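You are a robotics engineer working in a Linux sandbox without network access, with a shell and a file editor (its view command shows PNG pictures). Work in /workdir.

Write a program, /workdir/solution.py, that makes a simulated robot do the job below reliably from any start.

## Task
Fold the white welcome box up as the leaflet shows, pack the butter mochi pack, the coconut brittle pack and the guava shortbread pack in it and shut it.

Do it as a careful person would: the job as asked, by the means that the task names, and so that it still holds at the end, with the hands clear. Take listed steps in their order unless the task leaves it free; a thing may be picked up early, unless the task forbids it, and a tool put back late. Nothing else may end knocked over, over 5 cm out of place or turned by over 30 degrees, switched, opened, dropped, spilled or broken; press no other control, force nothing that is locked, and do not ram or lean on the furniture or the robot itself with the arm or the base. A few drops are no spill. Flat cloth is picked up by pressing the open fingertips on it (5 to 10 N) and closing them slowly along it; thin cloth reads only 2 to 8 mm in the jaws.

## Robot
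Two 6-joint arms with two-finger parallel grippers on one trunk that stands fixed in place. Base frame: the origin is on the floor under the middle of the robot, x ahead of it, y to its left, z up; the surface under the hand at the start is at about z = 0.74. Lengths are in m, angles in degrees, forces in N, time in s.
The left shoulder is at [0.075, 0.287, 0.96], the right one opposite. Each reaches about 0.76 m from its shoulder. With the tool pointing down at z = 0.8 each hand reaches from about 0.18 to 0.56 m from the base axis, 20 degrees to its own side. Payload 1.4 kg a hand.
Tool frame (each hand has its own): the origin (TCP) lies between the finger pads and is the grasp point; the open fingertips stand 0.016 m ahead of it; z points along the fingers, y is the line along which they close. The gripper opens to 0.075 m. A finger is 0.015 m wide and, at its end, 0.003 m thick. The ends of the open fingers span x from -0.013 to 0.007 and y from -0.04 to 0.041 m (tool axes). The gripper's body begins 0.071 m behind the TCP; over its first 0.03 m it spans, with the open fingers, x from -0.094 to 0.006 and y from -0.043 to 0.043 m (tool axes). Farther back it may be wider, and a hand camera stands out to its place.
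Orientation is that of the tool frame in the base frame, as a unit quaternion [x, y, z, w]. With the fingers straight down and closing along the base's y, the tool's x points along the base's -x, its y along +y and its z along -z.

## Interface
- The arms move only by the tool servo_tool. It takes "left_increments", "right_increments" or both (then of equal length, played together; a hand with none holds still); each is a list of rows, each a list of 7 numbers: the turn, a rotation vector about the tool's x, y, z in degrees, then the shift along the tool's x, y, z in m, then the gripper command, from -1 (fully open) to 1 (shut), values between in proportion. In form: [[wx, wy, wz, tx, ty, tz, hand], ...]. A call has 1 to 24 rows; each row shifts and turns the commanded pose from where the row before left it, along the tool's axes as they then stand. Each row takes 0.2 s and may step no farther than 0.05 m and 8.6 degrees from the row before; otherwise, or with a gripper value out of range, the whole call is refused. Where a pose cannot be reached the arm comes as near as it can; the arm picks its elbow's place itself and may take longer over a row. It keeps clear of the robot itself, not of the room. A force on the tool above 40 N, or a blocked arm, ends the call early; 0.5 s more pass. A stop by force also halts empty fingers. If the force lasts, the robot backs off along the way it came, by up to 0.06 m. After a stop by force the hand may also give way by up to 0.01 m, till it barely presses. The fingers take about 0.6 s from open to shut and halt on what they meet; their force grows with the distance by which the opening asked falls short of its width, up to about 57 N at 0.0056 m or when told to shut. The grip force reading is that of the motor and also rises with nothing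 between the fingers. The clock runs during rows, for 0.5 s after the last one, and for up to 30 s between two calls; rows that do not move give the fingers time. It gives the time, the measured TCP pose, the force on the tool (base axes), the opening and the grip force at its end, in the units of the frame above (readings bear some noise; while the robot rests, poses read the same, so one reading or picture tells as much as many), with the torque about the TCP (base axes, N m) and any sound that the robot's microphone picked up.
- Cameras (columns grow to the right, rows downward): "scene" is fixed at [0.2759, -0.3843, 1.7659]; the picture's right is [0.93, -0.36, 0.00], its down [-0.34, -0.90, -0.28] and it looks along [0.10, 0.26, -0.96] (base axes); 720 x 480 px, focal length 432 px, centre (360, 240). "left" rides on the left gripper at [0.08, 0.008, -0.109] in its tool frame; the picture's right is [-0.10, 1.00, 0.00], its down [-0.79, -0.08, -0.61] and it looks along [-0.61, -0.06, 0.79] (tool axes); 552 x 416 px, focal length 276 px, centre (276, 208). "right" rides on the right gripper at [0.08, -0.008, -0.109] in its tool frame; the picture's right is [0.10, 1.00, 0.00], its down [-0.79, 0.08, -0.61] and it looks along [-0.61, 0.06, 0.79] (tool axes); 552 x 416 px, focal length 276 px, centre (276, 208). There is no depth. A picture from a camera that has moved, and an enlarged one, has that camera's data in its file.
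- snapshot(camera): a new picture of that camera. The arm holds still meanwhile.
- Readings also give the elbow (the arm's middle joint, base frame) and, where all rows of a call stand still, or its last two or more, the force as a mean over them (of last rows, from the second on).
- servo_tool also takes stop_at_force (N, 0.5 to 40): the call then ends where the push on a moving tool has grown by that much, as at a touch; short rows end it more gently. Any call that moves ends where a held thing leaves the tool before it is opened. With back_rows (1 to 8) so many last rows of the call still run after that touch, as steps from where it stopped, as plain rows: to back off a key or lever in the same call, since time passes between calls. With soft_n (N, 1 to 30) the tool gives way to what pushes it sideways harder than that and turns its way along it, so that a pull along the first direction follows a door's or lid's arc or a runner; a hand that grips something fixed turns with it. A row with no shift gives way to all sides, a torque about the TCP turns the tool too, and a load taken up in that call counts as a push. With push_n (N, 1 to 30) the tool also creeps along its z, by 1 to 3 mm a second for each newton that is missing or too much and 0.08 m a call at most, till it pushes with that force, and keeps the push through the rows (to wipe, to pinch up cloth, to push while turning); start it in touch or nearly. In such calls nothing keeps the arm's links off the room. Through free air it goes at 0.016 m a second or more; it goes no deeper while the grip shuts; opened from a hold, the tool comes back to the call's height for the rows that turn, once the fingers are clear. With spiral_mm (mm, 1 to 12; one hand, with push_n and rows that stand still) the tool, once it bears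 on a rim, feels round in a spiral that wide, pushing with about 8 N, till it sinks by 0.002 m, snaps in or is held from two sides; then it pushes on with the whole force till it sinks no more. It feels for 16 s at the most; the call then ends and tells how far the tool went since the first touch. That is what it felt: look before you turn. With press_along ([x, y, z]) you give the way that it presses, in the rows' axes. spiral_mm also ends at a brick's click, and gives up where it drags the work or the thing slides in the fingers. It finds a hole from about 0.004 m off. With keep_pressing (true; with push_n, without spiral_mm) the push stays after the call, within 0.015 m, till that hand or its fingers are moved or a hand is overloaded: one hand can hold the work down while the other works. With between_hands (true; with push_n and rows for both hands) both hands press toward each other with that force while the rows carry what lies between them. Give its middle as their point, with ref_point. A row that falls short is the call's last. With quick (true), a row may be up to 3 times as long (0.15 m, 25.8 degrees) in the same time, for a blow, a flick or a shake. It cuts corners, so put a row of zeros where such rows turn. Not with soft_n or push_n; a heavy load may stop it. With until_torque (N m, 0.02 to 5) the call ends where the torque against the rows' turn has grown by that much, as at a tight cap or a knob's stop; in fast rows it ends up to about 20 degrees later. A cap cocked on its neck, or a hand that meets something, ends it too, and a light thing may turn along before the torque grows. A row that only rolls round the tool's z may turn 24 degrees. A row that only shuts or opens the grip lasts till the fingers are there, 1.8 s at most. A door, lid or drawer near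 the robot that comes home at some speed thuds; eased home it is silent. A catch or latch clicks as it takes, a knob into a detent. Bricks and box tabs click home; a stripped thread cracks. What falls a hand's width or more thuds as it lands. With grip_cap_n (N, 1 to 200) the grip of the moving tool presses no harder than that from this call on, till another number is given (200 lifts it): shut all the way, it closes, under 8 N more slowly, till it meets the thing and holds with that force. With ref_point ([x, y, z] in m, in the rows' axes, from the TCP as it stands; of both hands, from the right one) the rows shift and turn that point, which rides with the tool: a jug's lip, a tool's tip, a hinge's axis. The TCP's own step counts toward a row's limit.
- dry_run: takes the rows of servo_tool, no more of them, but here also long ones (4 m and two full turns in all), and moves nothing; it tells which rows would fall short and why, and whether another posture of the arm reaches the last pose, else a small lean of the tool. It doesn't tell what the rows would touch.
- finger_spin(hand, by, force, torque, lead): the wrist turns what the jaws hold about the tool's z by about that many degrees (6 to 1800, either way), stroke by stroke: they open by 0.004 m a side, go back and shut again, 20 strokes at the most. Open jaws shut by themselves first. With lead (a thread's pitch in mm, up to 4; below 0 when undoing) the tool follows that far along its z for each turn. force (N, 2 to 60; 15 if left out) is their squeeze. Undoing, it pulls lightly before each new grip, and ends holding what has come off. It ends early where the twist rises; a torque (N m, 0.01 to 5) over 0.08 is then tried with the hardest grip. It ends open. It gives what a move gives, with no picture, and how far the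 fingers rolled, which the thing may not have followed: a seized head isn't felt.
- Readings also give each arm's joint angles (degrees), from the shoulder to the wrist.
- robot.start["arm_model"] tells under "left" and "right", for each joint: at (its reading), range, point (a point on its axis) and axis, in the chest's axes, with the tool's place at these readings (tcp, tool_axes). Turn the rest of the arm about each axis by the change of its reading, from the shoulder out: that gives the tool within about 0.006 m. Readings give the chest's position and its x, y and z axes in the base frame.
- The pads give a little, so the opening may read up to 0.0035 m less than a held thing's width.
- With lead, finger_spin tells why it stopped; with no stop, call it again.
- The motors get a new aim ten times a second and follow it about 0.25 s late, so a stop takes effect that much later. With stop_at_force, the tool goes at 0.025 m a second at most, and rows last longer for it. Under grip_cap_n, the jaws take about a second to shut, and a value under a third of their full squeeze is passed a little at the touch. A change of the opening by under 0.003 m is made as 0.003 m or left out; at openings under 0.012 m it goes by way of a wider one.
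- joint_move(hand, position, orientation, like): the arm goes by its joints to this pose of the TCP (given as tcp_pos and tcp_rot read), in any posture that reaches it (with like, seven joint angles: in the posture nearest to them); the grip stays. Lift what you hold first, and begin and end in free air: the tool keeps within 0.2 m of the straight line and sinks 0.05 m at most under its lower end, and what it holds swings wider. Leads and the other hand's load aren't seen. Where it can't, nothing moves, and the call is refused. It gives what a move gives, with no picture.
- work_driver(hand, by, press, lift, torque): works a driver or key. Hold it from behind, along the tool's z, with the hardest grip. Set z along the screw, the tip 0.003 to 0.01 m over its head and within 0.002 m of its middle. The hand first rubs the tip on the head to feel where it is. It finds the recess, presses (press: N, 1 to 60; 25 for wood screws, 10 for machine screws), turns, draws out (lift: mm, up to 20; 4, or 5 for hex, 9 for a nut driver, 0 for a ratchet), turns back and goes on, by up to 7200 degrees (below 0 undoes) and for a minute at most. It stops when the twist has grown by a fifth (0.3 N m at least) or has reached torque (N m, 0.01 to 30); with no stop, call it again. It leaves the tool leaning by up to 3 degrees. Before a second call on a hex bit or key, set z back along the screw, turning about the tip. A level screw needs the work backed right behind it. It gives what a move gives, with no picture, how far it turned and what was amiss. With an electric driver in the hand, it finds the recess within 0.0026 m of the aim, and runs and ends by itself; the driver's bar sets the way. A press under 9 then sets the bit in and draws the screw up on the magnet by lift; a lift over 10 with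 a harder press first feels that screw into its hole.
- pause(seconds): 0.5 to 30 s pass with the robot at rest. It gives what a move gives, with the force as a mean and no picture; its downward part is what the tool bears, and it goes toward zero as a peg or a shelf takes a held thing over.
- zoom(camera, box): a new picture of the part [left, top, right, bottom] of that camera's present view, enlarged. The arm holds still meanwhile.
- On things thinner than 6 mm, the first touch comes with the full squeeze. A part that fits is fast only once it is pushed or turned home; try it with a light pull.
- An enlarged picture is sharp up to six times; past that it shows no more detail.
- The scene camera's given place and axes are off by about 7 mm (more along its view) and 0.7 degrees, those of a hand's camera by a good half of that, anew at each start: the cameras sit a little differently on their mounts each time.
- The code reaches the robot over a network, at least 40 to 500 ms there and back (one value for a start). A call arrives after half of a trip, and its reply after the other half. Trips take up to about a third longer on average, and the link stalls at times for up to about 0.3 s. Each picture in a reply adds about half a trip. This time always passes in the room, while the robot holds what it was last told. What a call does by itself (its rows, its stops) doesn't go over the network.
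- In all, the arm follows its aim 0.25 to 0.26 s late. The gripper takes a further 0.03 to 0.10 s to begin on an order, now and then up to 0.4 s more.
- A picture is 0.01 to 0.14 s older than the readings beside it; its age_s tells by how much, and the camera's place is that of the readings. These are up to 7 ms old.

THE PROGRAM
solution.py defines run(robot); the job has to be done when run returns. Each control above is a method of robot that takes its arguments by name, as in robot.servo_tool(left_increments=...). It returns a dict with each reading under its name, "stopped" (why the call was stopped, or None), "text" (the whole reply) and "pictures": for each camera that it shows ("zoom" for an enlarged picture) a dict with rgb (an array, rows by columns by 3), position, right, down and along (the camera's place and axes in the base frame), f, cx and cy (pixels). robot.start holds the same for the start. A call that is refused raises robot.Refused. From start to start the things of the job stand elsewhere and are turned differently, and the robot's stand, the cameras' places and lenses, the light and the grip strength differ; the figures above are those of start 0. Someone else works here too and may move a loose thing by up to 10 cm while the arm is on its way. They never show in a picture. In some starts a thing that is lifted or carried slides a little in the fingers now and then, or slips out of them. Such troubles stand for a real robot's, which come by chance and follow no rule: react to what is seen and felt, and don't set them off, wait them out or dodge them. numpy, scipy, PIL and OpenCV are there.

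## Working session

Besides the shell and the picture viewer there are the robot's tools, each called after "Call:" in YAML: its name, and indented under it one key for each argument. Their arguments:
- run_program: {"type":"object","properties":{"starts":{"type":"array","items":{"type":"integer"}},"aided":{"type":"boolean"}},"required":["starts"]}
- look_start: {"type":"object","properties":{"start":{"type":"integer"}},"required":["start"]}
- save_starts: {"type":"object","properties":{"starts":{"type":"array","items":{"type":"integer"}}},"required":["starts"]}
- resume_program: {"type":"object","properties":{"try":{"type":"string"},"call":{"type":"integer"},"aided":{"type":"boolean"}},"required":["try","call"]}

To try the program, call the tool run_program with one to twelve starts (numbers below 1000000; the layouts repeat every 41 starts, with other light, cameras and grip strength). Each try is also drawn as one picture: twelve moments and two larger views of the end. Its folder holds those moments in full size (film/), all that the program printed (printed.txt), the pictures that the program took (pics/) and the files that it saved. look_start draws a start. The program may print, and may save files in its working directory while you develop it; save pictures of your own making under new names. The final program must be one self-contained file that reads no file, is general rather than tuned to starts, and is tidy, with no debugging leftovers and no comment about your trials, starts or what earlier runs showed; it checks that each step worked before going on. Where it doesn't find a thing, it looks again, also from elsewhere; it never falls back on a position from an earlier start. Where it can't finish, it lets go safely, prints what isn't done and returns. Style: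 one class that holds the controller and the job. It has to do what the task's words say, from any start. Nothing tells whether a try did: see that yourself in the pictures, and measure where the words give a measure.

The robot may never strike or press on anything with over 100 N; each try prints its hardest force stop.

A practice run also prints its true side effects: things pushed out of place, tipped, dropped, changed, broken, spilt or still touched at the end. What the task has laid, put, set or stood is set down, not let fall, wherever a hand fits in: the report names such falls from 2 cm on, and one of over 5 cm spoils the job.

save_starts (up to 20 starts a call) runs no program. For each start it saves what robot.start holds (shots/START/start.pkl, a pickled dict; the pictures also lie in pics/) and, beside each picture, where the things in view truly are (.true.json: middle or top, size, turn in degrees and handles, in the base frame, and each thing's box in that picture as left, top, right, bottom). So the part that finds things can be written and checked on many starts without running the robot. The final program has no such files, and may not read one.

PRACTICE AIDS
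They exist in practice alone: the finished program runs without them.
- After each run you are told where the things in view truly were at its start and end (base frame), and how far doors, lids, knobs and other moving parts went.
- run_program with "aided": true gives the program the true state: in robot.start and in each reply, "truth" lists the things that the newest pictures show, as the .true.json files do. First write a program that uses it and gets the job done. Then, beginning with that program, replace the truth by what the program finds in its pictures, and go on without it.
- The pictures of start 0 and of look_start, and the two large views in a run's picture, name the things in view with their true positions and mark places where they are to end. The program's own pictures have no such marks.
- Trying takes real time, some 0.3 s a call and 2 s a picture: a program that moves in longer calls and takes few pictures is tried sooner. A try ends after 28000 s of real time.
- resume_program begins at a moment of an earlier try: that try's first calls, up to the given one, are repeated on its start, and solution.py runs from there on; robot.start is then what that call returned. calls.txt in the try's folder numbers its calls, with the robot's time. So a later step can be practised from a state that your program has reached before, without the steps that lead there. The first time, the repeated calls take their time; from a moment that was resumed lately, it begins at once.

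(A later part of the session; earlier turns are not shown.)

```bash
cd /workdir/dev; wc -l *.py; cat box.py
```

```text
   474 arms.py
   383 arms_v1.py
   430 arms_v2.py
   450 arms_v3.py
   472 arms_v4.py
   474 arms_v5.py
   762 box.py
   348 box_v1.py
   643 box_v2.py
   661 box_v3.py
   760 box_v4.py
    13 build.py
    26 dbg.py
    53 exp_flat.py
    25 exp_views.py
    25 exp_wing.py
   391 eyes.py
    50 fake.py
  1594 final.py
   172 fit.py
    21 geo.py
   784 job.py
   642 job_v1.py
   784 job_v2.py
    32 kin.py
   171 lib.py
    10 mont.py
     6 off.py
    20 outline.py
    28 reach.py
    14 rect.py
    99 runner.py
     6 stub_main.py
    23 t_cal.py
    20 t_cal2.py
    27 t_cal3.py
    22 t_cal4.py
    14 t_col.py
    21 t_conv.py
    47 t_design.py
    14 t_dry.py
    21 t_first.py
    15 t_fit.py
    24 t_kin.py
    14 t_lid.py
     8 t_look.py
    19 t_loose.py
     7 t_merit.py
    31 t_outline.py
    14 t_pack.py
     9 t_route.py
     9 t_search.py
    10 t_shelf.py
    15 t_sweep.py
    24 t_tips.py
    13 top.py
    51 vis.py
 11295 total
from arms import *


def finger_points():
    """Points on the two shut fingers, in the tool's axes, from the middle of their tips."""
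    back = np.arange(0, 0.07, 0.002)
    return np.array([(x, side * (0.003 + 0.21 * b), -b) for b in back
                     for x in (0.007, -0.008 - 0.7 * b) for side in (-1, 1)])


def gripper_points(opening):
    """Points on the gripper and its camera (mm), in the tool's axes, from the middle of the fingertips."""
    fingers = [(x, side * (opening / 2 + 3 + 0.21 * b), -b) for b in range(0, 90, 3)
               for x in np.linspace(7, -10 - 0.9 * b, 5) for side in (-1, 1)]
    return np.array(fingers + [(x, y, -112) for x in range(40, 101, 5) for y in (-22, 22)])


def pack_pose(place, grip, up=0.0):
    """The tool's pose for a pack at this place; the grip is its pitch, its lean and its shift along the pack."""
    pitch, lean, shift = grip
    axes = turn(UP, place[2])
    rot = axes @ spin([lean, 0, 0]) @ spin([0, pitch, 0]) @ frame(-UP, np.array([1.0, 0, 0]))
    height = max(7, 3 + 30 * abs(sin(lean))) + 7 * abs(sin(pitch)) + up
    return (np.r_[place[:2], height] + axes @ [shift, 0, 0]) * MM + UP * TABLE - rot[:, 2] * TIP, rot


def vantages(name):
    """Two spots from which a crease's angle shows well: over it, and well inside it."""
    _, (_, y), (across, along), _ = CREASES[name]
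    if across:
        return [(across * x, min(y + 85, 250), 90) for x in (95, -38)]
    return [(0, y - along * inside, 0) for inside in (15, 130)]


class Box(Arms):
    def pinch(self, name, over, dwell):
        """Pins a panel's parent with one finger and works the panel up with the other.

        A low panel is taken by its free edge and rocked up; one that stands is folded over and held there."""
        hand = "right"
        _, point, outward, depth = CREASES[name]
        angle = self.angle(name)
        flat, low = angle < 9, angle < 45
        near = self.along(*outward)[0] < -0.7
        inset = 14 if flat else min(66 - depth * max(cos(angle - 8), 0), depth + 8)
        opening = depth + 23 if flat else 75
        level = -0.5 - 2 * near - np.degrees(CARD / opening) if flat else 0
        steepest = 32 if near else 38 if flat else 44

        def pose(lean, width, pitch, side, up=0.0):
            inward = -self.along(*outward)
            axis = np.cross(UP, inward)
            rot = turn(axis, lean) @ turn(inward, pitch) @ frame(-UP, side * axis)
            middle = self.at(*point, CARD + up) + (inward * inset - turn(axis, lean) @ inward * width / 2) * MM
            return middle - rot @ [0.007 if side * pitch < 0 else -0.008 if pitch else 0, 0, TIP], rot

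        def ease(grip):
            ends = pose(level, opening, *grip, 15), pose(steepest, depth, *grip)
            return min(self.room(hand, ends), 4) - abs(grip[0]) / 20 + 0.01 * self.room(hand, ends[:1])

        pitches = (0, 8, -8) if flat else (0, 12, -12, 24, -24)
        grip = max(((pitch, side) for pitch in pitches for side in (1, -1)), key=ease)
        self.approach(hand, lambda: pose(level, opening, *grip, 4), opening)
        self.touch(hand)
        load, pivot = 25, self.at(*point, CARD) - self.along(*outward) * inset * MM
        borne = self.bearing(hand, *pose(level, opening, *grip), -self.force(hand)[2] * UP, pivot)
        up = (self.command[hand][0] - borne[0])[2] / MM
        self.note(name, grip, "ease %.1f up %.1f" % (ease(grip), up))

        def pressed(lean, width, shove=0.0, short=0.0):
            """The tool leant about its pinned finger, with the jaws told to close this much past the width."""
            push = -load * UP - shove * self.along(*outward)
            return (*self.bearing(hand, *pose(lean, width, *grip, up), push, pivot), width - short)

        def press(*step, gain=0.15, **options):
            nonlocal up
            self.move(hand, [pressed(*step)], **options)
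            up = np.clip(up - gain * (load - self.force(hand)[2]), -8, 12)
            self.trace(name, step[0])

        for count in (4, 1):
            press(level, opening, gain=0.3, count=count, grip_cap_n=200)
        if low:
            stalls = 0
            for _ in range(8):
                before = self.width(hand)
                press(level + 0.8 * stalls, before - 2, 0, 8, count=2, grip_cap_n=14)
                stalls += before - self.width(hand) < 1
                if stalls > flat:
                    break
            pinned, leans = self.width(hand) - depth * cos(angle), np.linspace(0, steepest - level, 9)[1:]
            rises = np.minimum(depth * sin(angle) + pinned * sin(leans), depth)
            widths = pinned * cos(leans) + np.sqrt(depth ** 2 - rises ** 2) - leans / 9
            self.move(hand, [pressed(level + lean, width, 5, 8) for lean, width in zip(leans, widths)], sweep=4.5)
            lean = steepest
        else:
            for bend in np.linspace(30, over, 8):
                x, z = 0.75 * depth * cos(bend) + inset, 0.75 * depth * sin(bend) - CARD
                x = max(x, 9)
                lean = np.clip(np.degrees(np.arctan2(z, x)), 0, steepest)
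                press(lean, x / cos(lean), np.interp(bend, (50, 110, 150, 175), (0, 9, 9, 5)), count=2, grip_cap_n=30)
        self.wait(4 if low else dwell)
        self.trace(name, 99)
        load = 16
        self.move(hand, [pressed(lean, width, 2) for width in np.linspace(self.width(hand), 75, 11)[1:]], grip_cap_n=200)
        self.lift(hand, 20)
        self.measure(hand, vantages(name), {name: (max(int(angle) - 12, -2), 116, 2)})
        print()

    def crease(self, name, x, over, dwell, rest):
        """With the box at this x, folds a panel up from the desk and bends it over, so that it stays standing."""
        for attempt in range(10):
            self.station(x, 25 if attempt else 10)
            self.pinch(name, over, dwell)
            if self.angle(name) > rest:
                return
        raise RuntimeError("the %s would not fold up" % name)

    def station(self, x, within=10):
        """Brings the box to this x in its row, square to the robot as soon as it has a wall to be moved by."""
        centre = np.array([x, self.row])
        if self.angle("right side") > 55:
            self.carry(centre, 180, within)
        else:
            self.slide(centre, max(within, 18))

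    def slide(self, centre, within):
        """Slides the flat blank over the table with two fingertips pressed on its base."""
        hand = "right"
        for _ in range(3):
            if np.linalg.norm(centre - self.shape[:2] * MM) < within * MM:
                return
            self.approach(hand, lambda: (self.at(25, 0, 8) + UP * TIP, frame(-UP, self.along(1, 0))), 75)
            self.touch(hand)
            p, rot = self.pose(hand)
            way = np.r_[centre - self.shape[:2] * MM, 0]
            length = np.linalg.norm(way) / MM
            twist = np.clip(wrap(180 - self.shape[2]), -0.3 * length, 0.3 * length)
            self.move(hand, [self.bearing(hand, p, rot, -20 * UP)])
            self.move(hand, [self.bearing(hand, p + way * s, turn(UP, twist * s) @ rot, 12 * unit(way) - 20 * UP)
                             for s in np.linspace(0, 1.1, 7)], count=2)
            self.trace("right side", 0)
            self.shape[:3] += *(self.pose(hand)[0] - p)[:2] / MM, twist / 2
            self.lift(hand, 80)
            self.look(hand)

    def carry(self, centre, yaw, within):
        """Moves the box over the table by the side wall that faces the robot."""
        hand = "right"

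        def poses(side):
            way, twist = np.r_[centre - self.shape[:2] * MM, 0], wrap(yaw - self.shape[2])
            p, middle = self.at(88.5, 0, 18) + UP * TIP, self.at(0, 0)
            return [(middle + way * s + turn(UP, twist * s) @ (p - middle),
                     turn(UP, twist * s) @ frame(-UP, self.along(0, side))) for s in np.linspace(0, 1, 6)]

        for _ in range(3):
            if np.linalg.norm(centre / MM - self.shape[:2]) < within and abs(wrap(yaw - self.shape[2])) < within / 2:
                return
            side = max((1, -1), key=lambda side: self.room(hand, poses(side)))
            self.approach(hand, lambda: (poses(side)[0][0] + self.along(1, 0) * 6 * MM, poses(side)[0][1]), 40)
            self.move(hand, [(*poses(side)[0], 0)], count=6, grip_cap_n=25)
            if self.width(hand) > 1:
                self.move(hand, poses(side), step=0.012, sweep=4)
                self.follow(hand, poses(side)[-1:], tries=3, sink=0)
                self.shape[:3] = *centre / MM, yaw
            self.jaws(hand, 30, count=2, grip_cap_n=200)
            self.lift(hand, 50)
            self.measure(hand, vantages("right side")[1:], {"right side": (50, 104, 2)})

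    def apart(self, hand, poses, least):
        """An orientation, leaning away from the other hand, with which all of poses(orientation) are in reach."""
        side = 1 if hand == "right" else -1
        away = unit((poses(np.eye(3))[0][0] - self.shoulder(hand)) * [1, 1, 0])
        best = -np.inf, None
        for more in range(0, 56, 4):
            rot = frame(self.along(0, side) * -np.tan(np.radians(least)) + away * np.tan(np.radians(more)) - UP,
                        self.along(1, 0))
            way = poses(rot)
            spare = self.room(hand, [(way[0][0] + UP * 45 * MM, way[0][1])] + way)
            if spare > best[0]:
                best = spare + 1, rot
            if spare > 8:
                break
        return best[1]

    def hold(self, hand, x, y):
        """Pins the base to the table with the shut fingers."""
        def pose(rot):
            return self.at(x, y, CARD + 5) - rot[:, 2] * TIP, rot

        rot = self.apart(hand, lambda rot: [pose(rot)], 18)
        self.approach(hand, lambda: pose(rot), 0)
        self.touch(hand)
        self.bear_down(hand)
        self.trace("right side", 0, hand)

    def withdraw(self, hand):
        """Takes a hand up and out of the other one's way."""
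        if self.pose(hand)[0][2] < 0.86:
            self.lift(hand, 70)
        p = self.at(40, 230 if hand == "right" else -320, 200)
        self.hover(hand, p, frame(-UP, self.along(1, 0)), self.opening[hand])

    def bend_over(self, name, over):
        """Pushes a standing side over and down with the shut right fingers, so that it springs back to square."""
        hand, first, depth = "right", min(self.angle(name) - 8, 80), CREASES[name][3]

        def pose(angle, rot, clear=0.0):
            hinge, out, _, normal = self.panel(name, angle)
            radius, points = depth - np.interp(angle, (70, 135), (18, 12)), finger_points() @ rot.T
            points = points[points @ out < (depth + 1 - radius) * MM + max(0, np.min(points @ out))]
            tip = hinge + (self.along(0, 1) * 50 + out * radius - normal * (CARD / 2 + clear)) * MM
            return tip - normal * np.max(points @ normal) - rot[:, 2] * TIP, rot

        angles = np.linspace(first, 135, 6)[1:]
        rot = self.apart(hand, lambda rot: [pose(first, rot, 7)] + [pose(a, rot) for a in angles], 10)
        self.approach(hand, lambda: pose(first, rot, 7), 0)
        self.follow(hand, [pose(a, rot) for a in angles])
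        lead = 0.0
        for angle, push in np.linspace((135, 6), (over, 22), 8)[1:]:
            _, out, _, normal = self.panel(name, angle)
            p, lateral = pose(angle, rot)[0], min(push + 2, 18)
            self.move(hand, [self.bearing(hand, p + out * lead, rot, normal * [lateral, lateral, push])], count=2)
            lead = np.clip(lead + 0.5 * (p - self.pose(hand)[0]) @ out, -8 * MM, 8 * MM)
            self.trace(name, angle)
            self.note("%.0f" % (lead / MM))
        self.wait(4)
        self.move(hand, [pose(a, rot, 4) for a in (135, 110, 92)], count=2)
        self.lift(hand)
        front, back = (ear for ear in CREASES if CREASES[ear][0] == name)
        self.measure(hand, vantages(name), {name: (64, 108, 2), back: (-60, 10, 4)})
        self.shape = self.bent({front: self.angle(back)})
        print()

    def fold_ear(self, name, hand, over=160):
        """Sweeps an ear in and far past square with the shut fingers, while the other hand holds the base."""
        wall, (side, end), _, length = CREASES[name]
        sign = np.sign(side)

        def pose(angle, rot, clear=0.0):
            height = np.interp(angle, (0, 60, 150), (12, 22, 11))
            radius = np.interp(angle, (30, 90), (length - 10, 38))
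            hinge = self.at(sign * (88 + 45 * cos(self.angle(wall)) * (1 if clear else 0.4)), end, height)
            if sign > 0:
                rot = rot @ turn(UP, -np.sign(end) * np.interp(angle, (30, 150), (-45, 0)))
            else:
                pitch = np.degrees(np.arcsin(rot[:, 2] @ self.along(-1, 0)))
                rot = turn(self.along(0, 1), max(0, np.interp(angle, (20, 100), (0, 25)) - pitch)) @ rot
            fold = turn(UP, sign * np.sign(end) * angle)
            out, normal = fold @ self.along(0, end), fold @ self.along(-sign, 0)
            points = finger_points() @ rot.T
            points = points[points[:, 2] < (48 - height if clear else 42 - height) * MM]
            tip = (hinge + out * (radius * MM - np.mean(points @ out))
                   - normal * ((CARD / 2 + clear) * MM + np.max(points @ normal)))
            return tip - rot[:, 2] * TIP, rot

        first = min(self.angle(name) - 5, 80)
        angles = np.r_[np.arange(first + 20, over - 8, 24), over, over]
        rot = self.apart(hand, lambda rot: [pose(first, rot, 9)] + [pose(a, rot) for a in angles[::2]], 10)
        self.approach(hand, lambda: pose(first, rot, 9), 0)
        self.follow(hand, [pose(a, rot) for a in angles])
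        self.move(hand, [pose(a, rot, 4) for a in (120, 85)])
        self.lift(hand, 50)
        self.measure(hand, [(np.clip(side, -20, 65), 1.7 * end, 0)], {name: (-60, 112, 2)})
        print()

    def front_pose(self, u, z, lean, width, pitch):
        """The left tool with its inner fingertip u inside the front crease and z over the table."""
< truncated lines 329-544 >
...       choices = [(np.abs(choice) @ [0.1, 0.3, 0.12, 0.14], *choice)
                   for choice in itertools.product(pitches, leans, (0, -21, 21), skews)]
        for (cost, *grip, skew), flip in itertools.product(sorted(choices), (0, 180)):
            start, opening = self.places[name] + [0, 0, flip], width + 18 + abs(skew) / 2
            start += grip[2] * (turn(UP, start[2]) - turn(UP, start[2] + skew))[:, 0] + [0, 0, skew]
            first = pack_pose(start, grip, self.floor(name))
            if cost >= best[0] or self.room(hand, [first, pack_pose(start, grip, 32)]) < 4:
                continue
            free = self.clearance(name, first, opening)
            for (rank, goal), around in itertools.product(enumerate(goals if free > -2 else []), (0, 180)):
                twist = (goal[2] - start[2] + 90) % 180 - 90
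                end = np.r_[goal[:2], start[2] + twist - around * np.sign(twist)]
                last, total = pack_pose(end, grip, CARD), cost + 0.8 * max(0, 6 - free) + abs(end - start)[2] / 180 + rank / 6
                if (total < best[0] and self.room(hand, [last]) > 4 and self.clearance(name, last, width + 2) > 1
                        and self.room(hand, [first, *self.pack_way(start, end, grip), last]) > 3):
                    best = total, (hand, grip, start, end, opening)
        return best[1]

    def plan(self, name):
        """A route for a pack: into the box, or else to the free strip before it, which both hands reach."""
        stages = []
        for y, x in itertools.product((-150, -136, -200), (0, -50, 50, -100)):
            stage = np.r_[self.at(x, y)[:2] / MM, self.shape[2]]
            rim = np.linspace(*pack_corners(name, stage)[[[0, 3], [1, 2]], :2], 9).reshape(-1, 2)
            gaps = [outside(pack_corners(other, self.places[other])[:4, :2], rim).min() for other in set(PACKS) - {name}]
            if min(gaps) > 14 and np.linalg.norm(self.places[name][:2] - stage[:2]) > 25:
                stages.append(stage)
        ways = [(hand, self.slot(name)[:1], (0, 10, -10, 20)) for hand in ("right", "left")]
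        ways += [(hand, stages, (0, 12, -12, 24, -24, 34, 44), (0, 10, -10), (0, 22, -22)) for hand in HANDS]
        return next(filter(None, (self.route(name, *way) for way in ways)), None)

    def floor(self, name):
        """How high over the desk a pack lies (mm)."""
        return CARD * (np.abs(self.footprint(name).mean(0)).max() < 80)

    def transfer(self, name, hand, grip, start, end, opening):
        """Takes a pack with a light grip and sets it down at the end of its route."""
        width = PACKS[name][0][0]
        self.travel(hand, *pack_pose(start, grip, 34 + 8 * self.floor(name)), opening)
        self.follow(hand, [pack_pose(start, grip, self.floor(name) + up) for up in (28, 22, 10, 0)])
        self.move(hand, [(*self.command[hand], 0)], count=8, grip_cap_n=5)
        self.note("held %.1f" % self.width(hand), self.reading[hand + "_grip_force"])
        if abs(self.width(hand) - width) < 6 and self.move(hand, self.pack_way(start, end, grip), step=0.015, sweep=5):
            ends = [end]
            if np.linalg.norm(end[:2] - self.shape[:2]) < 90:
                self.glance(hand)
                ends = [np.r_[place[:2], end[2] + (place[2] - end[2] + 90) % 180 - 90] for place in self.slot(name)]
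            way = [(ends[0], up) for up in (61, 45, 28)] * (len(ends) - 1) + [(ends[0], 12), (ends[-1], 6)]
            self.follow(hand, [pack_pose(place, grip, up) for place, up in way], tries=2)
            self.follow(hand, [pack_pose(ends[-1], grip, 2 * (len(ends) - 1) - 0.5)], tries=2)
            self.note("w %.1f F %.0f" % (self.width(hand), self.force(hand)[2]))
            self.places[name] = ends[-1]
        self.jaws(hand, min(75, max(self.width(hand), width) + 7), count=4)
        self.lift(hand, 70)

    def find(self, hand, name, rot):
        """Looks for a pack from over its last place, or from as near as the upright hand comes; else all around."""
        out = np.r_[self.places[name][:2] * MM, 0] - self.shoulder(hand)
        short = max(0, np.linalg.norm(out) - 0.47)
        spot = self.shoulder(hand) + out - unit(out) * short + UP * (0.865 + short / 2)
        self.hover(hand, spot, frame(-UP, -out if short > 0.05 else rot[:, 0]), 75)
        view = self.view(hand)
        if np.linalg.norm(self.places[name][:2] - self.shape[:2]) < 90:
            self.glance(hand)
        if name not in self.spot_packs(view):
            self.aside("right")
            self.survey([name])

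    def pack(self):
        """Puts the packs in the box in their order; one that blocks the way goes first."""
        self.station(0.43, 15)
        self.park("right")
        self.survey(PACKS)
        for _ in range(24):
            left = [name for name in PACKS if not self.stowed(name)]
            name, plan = next(((name, plan) for name in left for plan in [self.plan(name)] if plan), (None, None))
            if not plan:
                break
            hand, grip, start = plan[:3]
            self.note(name, hand, grip, start, plan[3])
            self.aside("left" if hand == "right" else "right")
            self.find(hand, name, pack_pose(start, grip)[1])
            plan = self.plan(name)
            if plan and plan[0] == hand and np.linalg.norm(self.places[name][:2] - start[:2]) < 30:
                self.transfer(name, *plan)
                self.find(hand, name, self.command[hand][1])
                self.note(self.footprint(name).mean(0))
                print()
        if left:
            raise RuntimeError("the %s could not be packed" % " and the ".join(left))

    def aside(self, hand):
        """Parks a hand unless it is far from the box and the packs."""
        if self.pose(hand)[0][1] * (1 if hand == "left" else -1) < 0.36:
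            self.park(hand)

    # ---------------------------------------------------------------- shutting

    def fold_flap(self):
        self.row = np.clip(-0.08, self.shape[1] * MM + 0.05, self.shape[1] * MM + 0.12)
        self.aside("left")
        self.crease("lid flap", 0.41, 98, 5, 56)

    def fold_wings(self):
        self.crease("left lid wing", 0.41, 164, 3, 89)
        self.crease("right lid wing", 0.44, 164, 3, 89)

    def lid_point(self, wall, lid, x, s, out):
        """A point s from the lid's crease and so far out from its inner face, at these angles."""
        rot, shift = (part[PANELS.index("lid")] for part in layout(self.bent({"back wall": wall, "lid": lid})))
        return (rot @ [x, CREASES["lid"][1][1] + s, CARD / 2 + out] + shift) * MM

    def measure_lid(self):
        """Gives the sum of the back wall's and the lid's angles: 180 when the box is shut.

        A shut lid's rims lie on the tray's, so it is the packs that tell whether the box is open."""
        self.hover("right", self.at(40, -10, 290), frame(-UP, self.along(1, 0)), 75, 0.99)
        if len(self.spot_packs(self.look("right", "back wall"))) > 1:
            ranges = {"back wall": (0, 72, 4), "lid": (0, 64, 2)}
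        else:
            ranges = {"back wall": (78, 95, 4), "lid": (50, 100, 2)}
        self.measure("right", [(50, 30, 0), (50, 190, 0)], ranges, 290)
        return self.angle("back wall") + self.angle("lid")

    def steady(self):
        """Sets the shut left fingers against the front wall, so that the box cannot slide while the lid goes up."""
        rows = [(-18, 35, 40, 0), (-10, 25, 40, 0), (-3, 25, 40, 0)]
        self.approach("left", lambda: self.front_way(rows)[0], 0)
        self.follow("left", self.front_way(rows)[1:])

    def raise_lid(self):
        """Stands the back wall and the lid up by the near wing, which swivels between the fingers, so that they stay raised."""
        hand = "right"

        def pose(wall, lean):
            swivel = turn(self.along(1, 0), lean * wall / 85 - wall) @ frame(-UP, self.along(0, 1))
            return self.lid_point(wall, 0, 79, 105, 28), turn(self.along(1, 0), wall) @ turn(self.along(0, 1), -7) @ swivel

        for _ in range(3):
            first, angles = self.angle("back wall"), np.linspace(self.angle("back wall"), 85, 7)
            lean = next((lean for lean in range(55, 25, -5) if self.room(hand, [pose(a, lean) for a in angles]) > 6), 25)
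            self.note("lean", lean)
            self.approach(hand, lambda: pose(first, lean), 36, 0.87)
            self.jaws(hand, 0, count=5, grip_cap_n=14)
            if self.width(hand) > 1:
                self.follow(hand, [pose(a, lean) for a in angles[1:]])
                self.wait(4)
                self.follow(hand, [pose(a, lean) for a in (65, 45)])
            self.jaws(hand, 36, count=3, grip_cap_n=200)
            p, rot = self.command[hand]
            self.move(hand, [(p - rot[:, 2] * 50 * MM, rot)])
            if self.measure_lid() > 25:
                return
        raise RuntimeError("the lid would not stay raised")

    def lid_pose(self, wall, lid, clear=0.0):
        """The right tool with its shut fingers on the lid's outer face."""
        total = wall + lid
        rot = turn(self.along(1, 0), np.interp(total, (15, 50, 90, 160), (-43, -37, -25, -28))) @ frame(-UP, self.along(1, 0))
        s = np.interp(total, (15, 45, 90, 150), (150, 140, 120, 95))
        hinge = self.lid_point(wall, lid, 0, 0, 0)
        out, normal = unit(self.lid_point(wall, lid, 0, 1, 0) - hinge), unit(self.lid_point(wall, lid, 0, 0, 1) - hinge)
        rot = self.eased("right", hinge + out * s * MM + UP * 0.03, rot)
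        near = finger_points() @ rot.T
        near = near[near @ out < (174 - s) * MM + max(0, np.min(near @ out))]
        tip = hinge + out * s * MM - normal * ((CARD / 2 + clear) * MM + np.max(near @ normal))
        return tip - rot[:, 2] * TIP, rot

    def swing_lid(self):
        """Goes under the raised lid with the right fingers and pushes it over, till it stands ajar over the box."""
        hand, wall, lid = "right", self.angle("back wall"), self.angle("lid")
        p, rot = self.lid_pose(wall, lid, 10)
        self.travel(hand, p + self.along(0, 1) * 42 * MM, rot, 0, 0.91)
        self.follow(hand, [(p, rot)])
        way = [self.lid_pose(*angles) for angles in np.linspace((wall, lid), (90, max(lid, 30)), 8)]
        way += [self.lid_pose(90, angle) for angle in (40, 50, 58, 66) if angle > lid]
        self.shape = self.bent({"back wall": 90, "lid": 66})
        return self.follow(hand, way, most=18)

    def tuck_way(self, rows):
        """The left tool's poses for rows of: y and z of the outer fingertip, y of the inner one, the lid's slope under it."""
        def pose(y, z, inner, slope, pitch):
            top = 51.2 + (91.5 - inner) * np.tan(np.radians(slope))
            lean, width = np.degrees(np.arctan2(top - z, inner - y)), np.hypot(top - z, inner - y)
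            return self.front_pose(inner + 91.5, top + 7.5 * sin(pitch), lean, width, pitch)

        for pitch in range(0, 44, 4):
            way = [pose(*row, pitch) for row in rows]
            if self.room("left", way) > 7:
                break
        return way

    def tuck(self):
        """One left finger holds the lid down while the other tucks the flap in; the right fingers back the box up."""
        rows = [(-190, 122, -122, 24), (-119, 120, -51, 33), (-118, 98, -48, 26), (-118, 80, -47, 20),
                (-96, 66, -35, 18.5), (-80, 61, -26, 17.5), (-68, 60, -20, 17),
                (-70, 59, -20, 13), (-77, 59, -22, 9), (-88, 60, -26, 4), (-100, 57, -31, 0)]
        p, rot = self.pose("left")
        self.move("left", [(p + UP * 2 * MM, rot), (p - rot[:, 2] * 60 * MM, rot)], count=2)
        self.travel("left", *self.tuck_way(rows)[0], 0.88)
        self.glance("left", "back wall")
        way = self.tuck_way(rows)
        self.follow("left", way[1:4])
        self.state()
        p, rot = self.pose("right")
        self.move("right", [(p + UP * 25 * MM, rot), (p + UP * 25 * MM + self.along(0, 1) * 0.1, rot)])
        rot = self.eased("right", self.at(0, 100, 80), turn(self.along(1, 0), -35) @ frame(-UP, self.along(1, 0)))
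        self.follow("right", [(self.at(0, y, z) - rot[:, 2] * TIP, rot) for y, z in ((125, 60), (118, 38), (104, 38), (95, 38))])
        self.state()
        self.follow("left", way[4:7], tries=2)
        self.follow("left", way[7:])
        self.state()
        self.wait(8)

    def press_lid(self):
        """Presses a lid that stands a little ajar right down."""
        def way(rot):
            return [(self.at(0, -60, z) - rot[:, 2] * TIP, rot) for z in (100, 85, 70, 60, 54, 50, 47)]

        rot = self.apart("left", way, 5)
        self.approach("left", lambda: way(rot)[0], 0, 0.87)
        self.follow("left", way(rot)[1:], most=16)
        self.wait(8)

    def shut(self):
        """Raises the lid, swings it over and tucks it in, till it stays shut with the hands clear."""
        total = 0
        self.station(0.43, 25)
        for _ in range(5):
            if total > 155:
                self.press_lid()
            else:
                self.steady()
                if total <= 25:
                    self.raise_lid()
                if self.swing_lid():
                    self.tuck()
            self.lift("left", 70)
            self.park("left", 0.88)
            if total <= 155:
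                self.shift("right", self.along(0, 1) * 35 * MM)
                self.lift("right", 80)
            self.park("right", 0.88)
            self.shape = self.bent({"back wall": 90, "lid": 90, "lid flap": 88})
            self.wait(10)
            total = self.measure_lid()
            self.state()
            if total > 173:
                self.park("right", 0.95)
                return
            self.shape = self.bent({"lid flap": 70})
        raise RuntimeError("the lid would not stay shut")

    # ---------------------------------------------------------------- the job

    def let_go(self):
        """Opens both hands a little where they are and takes them away."""
        for hand in HANDS:
            self.sent[hand], self.command[hand] = self.read(hand), self.pose(hand)
            self.jaws(hand, self.width(hand) + 10, count=4)
            self.lift(hand, 80)
        for hand in HANDS:
            self.park(hand, 0.9)

    def work(self):
        stages = {"folding the box up": (self.find_blank, self.calibrate, self.fold_sides, self.square_sides,
                                         self.fold_ears, self.reach_under, self.roll_front),
                  "packing it": (self.pack,),
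                  "shutting it": (self.fold_flap, self.fold_wings, self.shut)}
        for done, steps in enumerate(stages.values()):
            try:
                for step in steps:
                    step()
            except (RuntimeError, self.robot.Refused) as trouble:
                print("Not done: %s (%s)." % (", ".join(list(stages)[done:]), trouble))
                self.let_go()
                return
        print("The box is folded, packed and shut.")
```

```bash
cd /workdir/dev; sed -n 245,470p box.py
```

```text
            if sign > 0:
                rot = rot @ turn(UP, -np.sign(end) * np.interp(angle, (30, 150), (-45, 0)))
            else:
                pitch = np.degrees(np.arcsin(rot[:, 2] @ self.along(-1, 0)))
                rot = turn(self.along(0, 1), max(0, np.interp(angle, (20, 100), (0, 25)) - pitch)) @ rot
            fold = turn(UP, sign * np.sign(end) * angle)
            out, normal = fold @ self.along(0, end), fold @ self.along(-sign, 0)
            points = finger_points() @ rot.T
            points = points[points[:, 2] < (48 - height if clear else 42 - height) * MM]
            tip = (hinge + out * (radius * MM - np.mean(points @ out))
                   - normal * ((CARD / 2 + clear) * MM + np.max(points @ normal)))
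            return tip - rot[:, 2] * TIP, rot

        first = min(self.angle(name) - 5, 80)
        angles = np.r_[np.arange(first + 20, over - 8, 24), over, over]
        rot = self.apart(hand, lambda rot: [pose(first, rot, 9)] + [pose(a, rot) for a in angles[::2]], 10)
        self.approach(hand, lambda: pose(first, rot, 9), 0)
        self.follow(hand, [pose(a, rot) for a in angles])
        self.move(hand, [pose(a, rot, 4) for a in (120, 85)])
        self.lift(hand, 50)
        self.measure(hand, [(np.clip(side, -20, 65), 1.7 * end, 0)], {name: (-60, 112, 2)})
        print()

    def front_pose(self, u, z, lean, width, pitch):
        """The left tool with its inner fingertip u inside the front crease and z over the table."""
        rot = turn(self.along(0, 1), pitch) @ turn(self.along(1, 0), lean) @ frame(-UP, self.along(1, 0))
        inner = np.sign(rot[:, 1] @ self.along(0, 1)) * rot[:, 1]
        return self.at(0, u - 91.5, z) - inner * width / 2 * MM - rot[:, 2] * TIP, rot, width

    def front_way(self, rows):
        """The left tool's poses for rows of front_pose, pitched outward as far as the arm needs to reach them."""
        for pitch in range(0, 44, 4):
            way = [self.front_pose(*row, pitch) for row in rows]
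            if self.room("left", way) > 7:
                break
        return way

    def wall_grip(self, y, out=0.0):
        """The right tool's pose for gripping the side wall that faces the robot."""
        p = self.at(88.5 + out, y, 18) + UP * TIP
        return p, max((frame(-UP, self.along(0, side)) for side in (1, -1)), key=lambda rot: self.room("right", [(p, rot)]))

    def fold_sides(self):
        self.survey(PACKS)
        rows = [row for row in self.shape[1] - np.arange(0, 41, 10) if row == self.shape[1] or row > -250]
        self.row = max(rows, key=lambda row: min(self.gap(np.array([400, row, 180])), 6)) * MM
        self.note("row", self.row)
        self.crease("right side", min(0.45, self.shape[0] * MM), 135, 4, 62)
        self.crease("left side", 0.40, 135, 4, 62)

    def square_sides(self):
        """Bends both sides far over, while the left hand holds the base, so that they stand square."""
        self.station(np.interp(self.row, (-0.26, -0.19), (0.385, 0.415)))
        for name, x in (("right side", 0), ("left side", 42)):
            self.withdraw("right")
            if self.holder:
                self.lift("left")
            self.hold("left", x, -40)
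            for over in (157, 162, 166):
                self.bend_over(name, over)
                if self.angle(name) > 89:
                    break
            else:
                raise RuntimeError("the %s would not stand square" % name)

    def fold_ears(self):
        for end, pusher in (("back", "right"), ("front", "left")):
            if end == "front":
                self.withdraw("left")
                self.hold("right", 0, 40)
            for name in ("right %s ear" % end, "left %s ear" % end):
                for _ in range(4):
                    self.fold_ear(name, pusher)
                    if self.angle(name) > 76:
                        break
                else:
                    raise RuntimeError("the %s would not fold in" % name)
        self.withdraw("right")
        self.shape = self.bent({side: min(self.angle(side), 87) for side in ("right side", "left side")})

    def reach_under(self):
        """Tips the tray back by its near wall and slips the left fingers under the inner wall's free end."""
        rows = [(-116, 30, 53, 0), (-92, 29, 53, 0), (-70, 29, 53, 0), (-69, 46, 46, 0), (-58, 60, 38, 0), (-38, 72, 33, 0),
                (-20, 76, 30, 0), (-60, 62, 38, 0), (-110, 55, 40, 0)]
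        self.station(np.interp(self.row, (-0.26, -0.19), (0.385, 0.415)), 35)
        self.hover("left", *self.front_way(rows)[0])
        self.look("left")
        way = self.front_way(rows)
        self.approach("right", lambda: self.wall_grip(0, 2), 45)
        p, rot = self.wall_grip(0)
        self.move("right", [(p, rot, 0)], count=6, grip_cap_n=30)
        hinge, tilt = self.at(0, 91.5), turn(self.along(1, 0), -13)
        self.move("right", [(hinge + tilt @ (p - hinge) + UP * 3 * MM, tilt @ rot)], count=5)
        self.state()
        self.travel("left", *way[0])
        self.follow("left", way[1:3])
        self.move("right", [(p, rot)], count=5)
        self.follow("left", way[3:7])
        self.wait(4)
        self.move("left", way[7:])
        self.jaws("right", 40, count=2, grip_cap_n=200)
        self.lift("right")
        self.measure("left", [(0, -170, 0)], {"front wall": (0, 70, 2)})

    def roll(self, rows):
        """Takes the inner wall over the ears along these rows, clamps it to the front wall and draws it down."""
        hand = "left"
        rows = rows + [(21, 34, 17, 45), (18, 23, 10, 37), (16, 13, 4, 32), (15, 6, 2, 30), (15, 18, 2, 30)]
        self.withdraw(hand)
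        self.hold("right", 0, 45)
        self.hover(hand, *self.front_way(rows)[0])
        self.glance(hand, "front wall")
        *way, high = self.front_way(rows)
        self.approach(hand, lambda: way[0], way[0][2])
        self.follow(hand, way[1:-5])
        self.follow(hand, way[-5:], limit=0)
        self.jaws(hand, 4, count=7)
        self.trace("wall top", 0, hand)
        for opening in (8.2, 7.2, 8.2):
            if "click" not in self.heard:
                self.jaws(hand, 16, count=3)
                self.trace("wall top", 100, hand)
                self.move(hand, [(*high[:2], 16), (*high[:2], 4), (*high[:2], opening)], count=4)
                self.trace("wall top", 101, hand)
                top = self.pose(hand)[0][2]
                for _ in range(10):
                    if "click" in self.heard or self.force(hand)[2] > 26:
                        break
                    self.shift(hand, -UP * 2.5 * MM)
                    self.trace("wall top", (top - self.pose(hand)[0][2]) / MM, hand)
                self.move(hand, [(self.pose(hand)[0] - UP * 2 * MM, high[1])])
        self.jaws(hand, 30, count=3)
        self.lift(hand)
        self.withdraw(hand)
        self.lift("right")
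        self.shape = self.bent({"front wall": 90, "wall top": 85, "inner wall": 92, "right side": 90, "left side": 90,
                                "right front ear": 90, "left front ear": 90})

    def seat(self):
        """Presses the wall top down, so that the tabs go right home."""
        hand = "right"
        rot = turn(self.along(1, 0), -7) @ frame(-UP, self.along(0, 1))
        self.approach(hand, lambda: (self.at(0, -84.5, 57) - rot[:, 2] * TIP, rot), 0)
        self.touch(hand)
        p = self.pose(hand)[0]
        for load in (14, 22):
            self.move(hand, [self.bearing(hand, p, rot, -load * UP)], count=2)
            self.trace("wall top", load)
        self.lift(hand)

    def roll_front(self):
        """Stands the front wall up and rolls the inner wall over till its tabs click; again if it springs back."""
        angle, self.heard = self.angle("front wall"), ""
        rows = [(-104 * cos(angle) - 14, 100 * sin(angle) - 10, 42, 0), (-58, 60, 38, 0), (-41, 72, 31, 20),
                (-21, 79, 28, 50), (-1, 80, 28, 58), (17, 76, 28, 58), (30, 66, 28, 58), (30, 54, 26, 56), (24, 44, 23, 52)]
        for _ in range(4):
            if self.angle("wall top") > 30:
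                rows = [(-12, 76, 30, 75), (10, 76, 30, 75), (35, 72, 30, 70), (46, 64, 30, 58), (38, 52, 26, 50), (27, 42, 21, 46)]
            self.roll(rows)
            self.seat()
            if "click" in self.heard:
                self.shape = self.bent({"wall top": 93, "inner wall": 86})
                return
            self.shape = self.bent({"front wall": 50, "wall top": 54, "inner wall": 57})
        raise RuntimeError("the front wall's tabs did not click home")

    # ---------------------------------------------------------------- packing

    def spot_packs(self, view):
        """Notes the places of the packs that a view shows plainly, and gives their names."""
        found = {name: find_pack(view, name) for name in PACKS}
        seen = {name: place for name, (place, share) in found.items() if share > 0.75}
        self.places.update(seen)
        return set(seen)

    def survey(self, names):
        """Looks for these packs with the left hand from several sides, and last with the scene camera."""
        missing = set(names)
        for x, y, roll in ((0.47, 270, 0), (0.44, 330, 60), (0.44, 170, -60), (0.44, 60, 0)):
            spot = np.array([x, (self.shape[1] + y) * MM, 0.94])
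            self.hover("left", spot, frame(-UP, turn(UP, roll) @ [-1, 0, 0]), 75)
            missing -= self.spot_packs(self.view("left"))
            if not missing:
                break
        self.park("left")
        if missing:
            missing -= self.spot_packs(self.overview(np.array([0.45, 0.0, TABLE]), (300, 380)))
        if missing:
            raise RuntimeError("the %s is not to be seen" % " and the ".join(missing))

    def gap(self, goal):
        """How near (mm) the flat blank comes to the packs on its way to this place and turn."""
        way = np.linspace(self.shape[:3], goal, 8)
        rims = np.vstack([RIM_PLACE @ turn(UP, yaw)[:2, :2].T + (x, y) for x, y, yaw in way])
        return min(outside(pack_corners(*entry)[:4, :2], rims).min() for entry in self.places.items())

    def footprint(self, name):
        """The corners of a pack in the box's frame (mm)."""
        return (pack_corners(name, self.places[name])[:4, :2] - self.shape[:2]) @ self.axes()[:2, :2]

    def stowed(self, name):
        """Whether a pack lies square in the box, clear of where the lid's wings and flap will go."""
        x, y = self.footprint(name).T
        return np.abs(x).max() < 75 and -82 < y.min() and y.max() < 90 and np.ptp(y) < PACKS[name][0][0] + 20

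    def slot(self, name):
        """The places where a pack is lowered into the box, behind those that lie there, and to which it is slid."""
        behind = max([-75] + [self.footprint(other)[:, 1].max() for other in PACKS if other != name and self.stowed(other)])
        half = PACKS[name][0][0] / 2
        ys = min(behind + 18 + half, 80 - half), min(behind + 7 + half, 80 - half)
        return [np.r_[self.at(-3, y)[:2] / MM, self.shape[2]] for y in ys]

    def clearance(self, name, pose, opening):
        """How far (mm) the gripper stays from the box and from the packs other than this one."""
        points = (pose[0] + pose[1][:, 2] * TIP) / MM + gripper_points(opening) @ pose[1].T
        gaps = []
        for panel, rot, shift in zip(PANELS, *layout(self.shape)):
            local = (points - shift) @ rot
            gaps.append(np.maximum(outside(outline(panel), local[:, :2]), np.abs(local[:, 2] - CARD / 2) - CARD / 2).min())
        for other in set(PACKS) - {name}:
            corners = pack_corners(other, self.places[other])
            gaps.append(np.maximum(outside(corners[:4, :2], points[:, :2]), points[:, 2] - corners[4, 2]).min())
        return min(gaps)

    def pack_way(self, start, goal, grip):
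        """The tool's poses that carry a pack from place to place: low over the desk, higher over the box's walls."""
```

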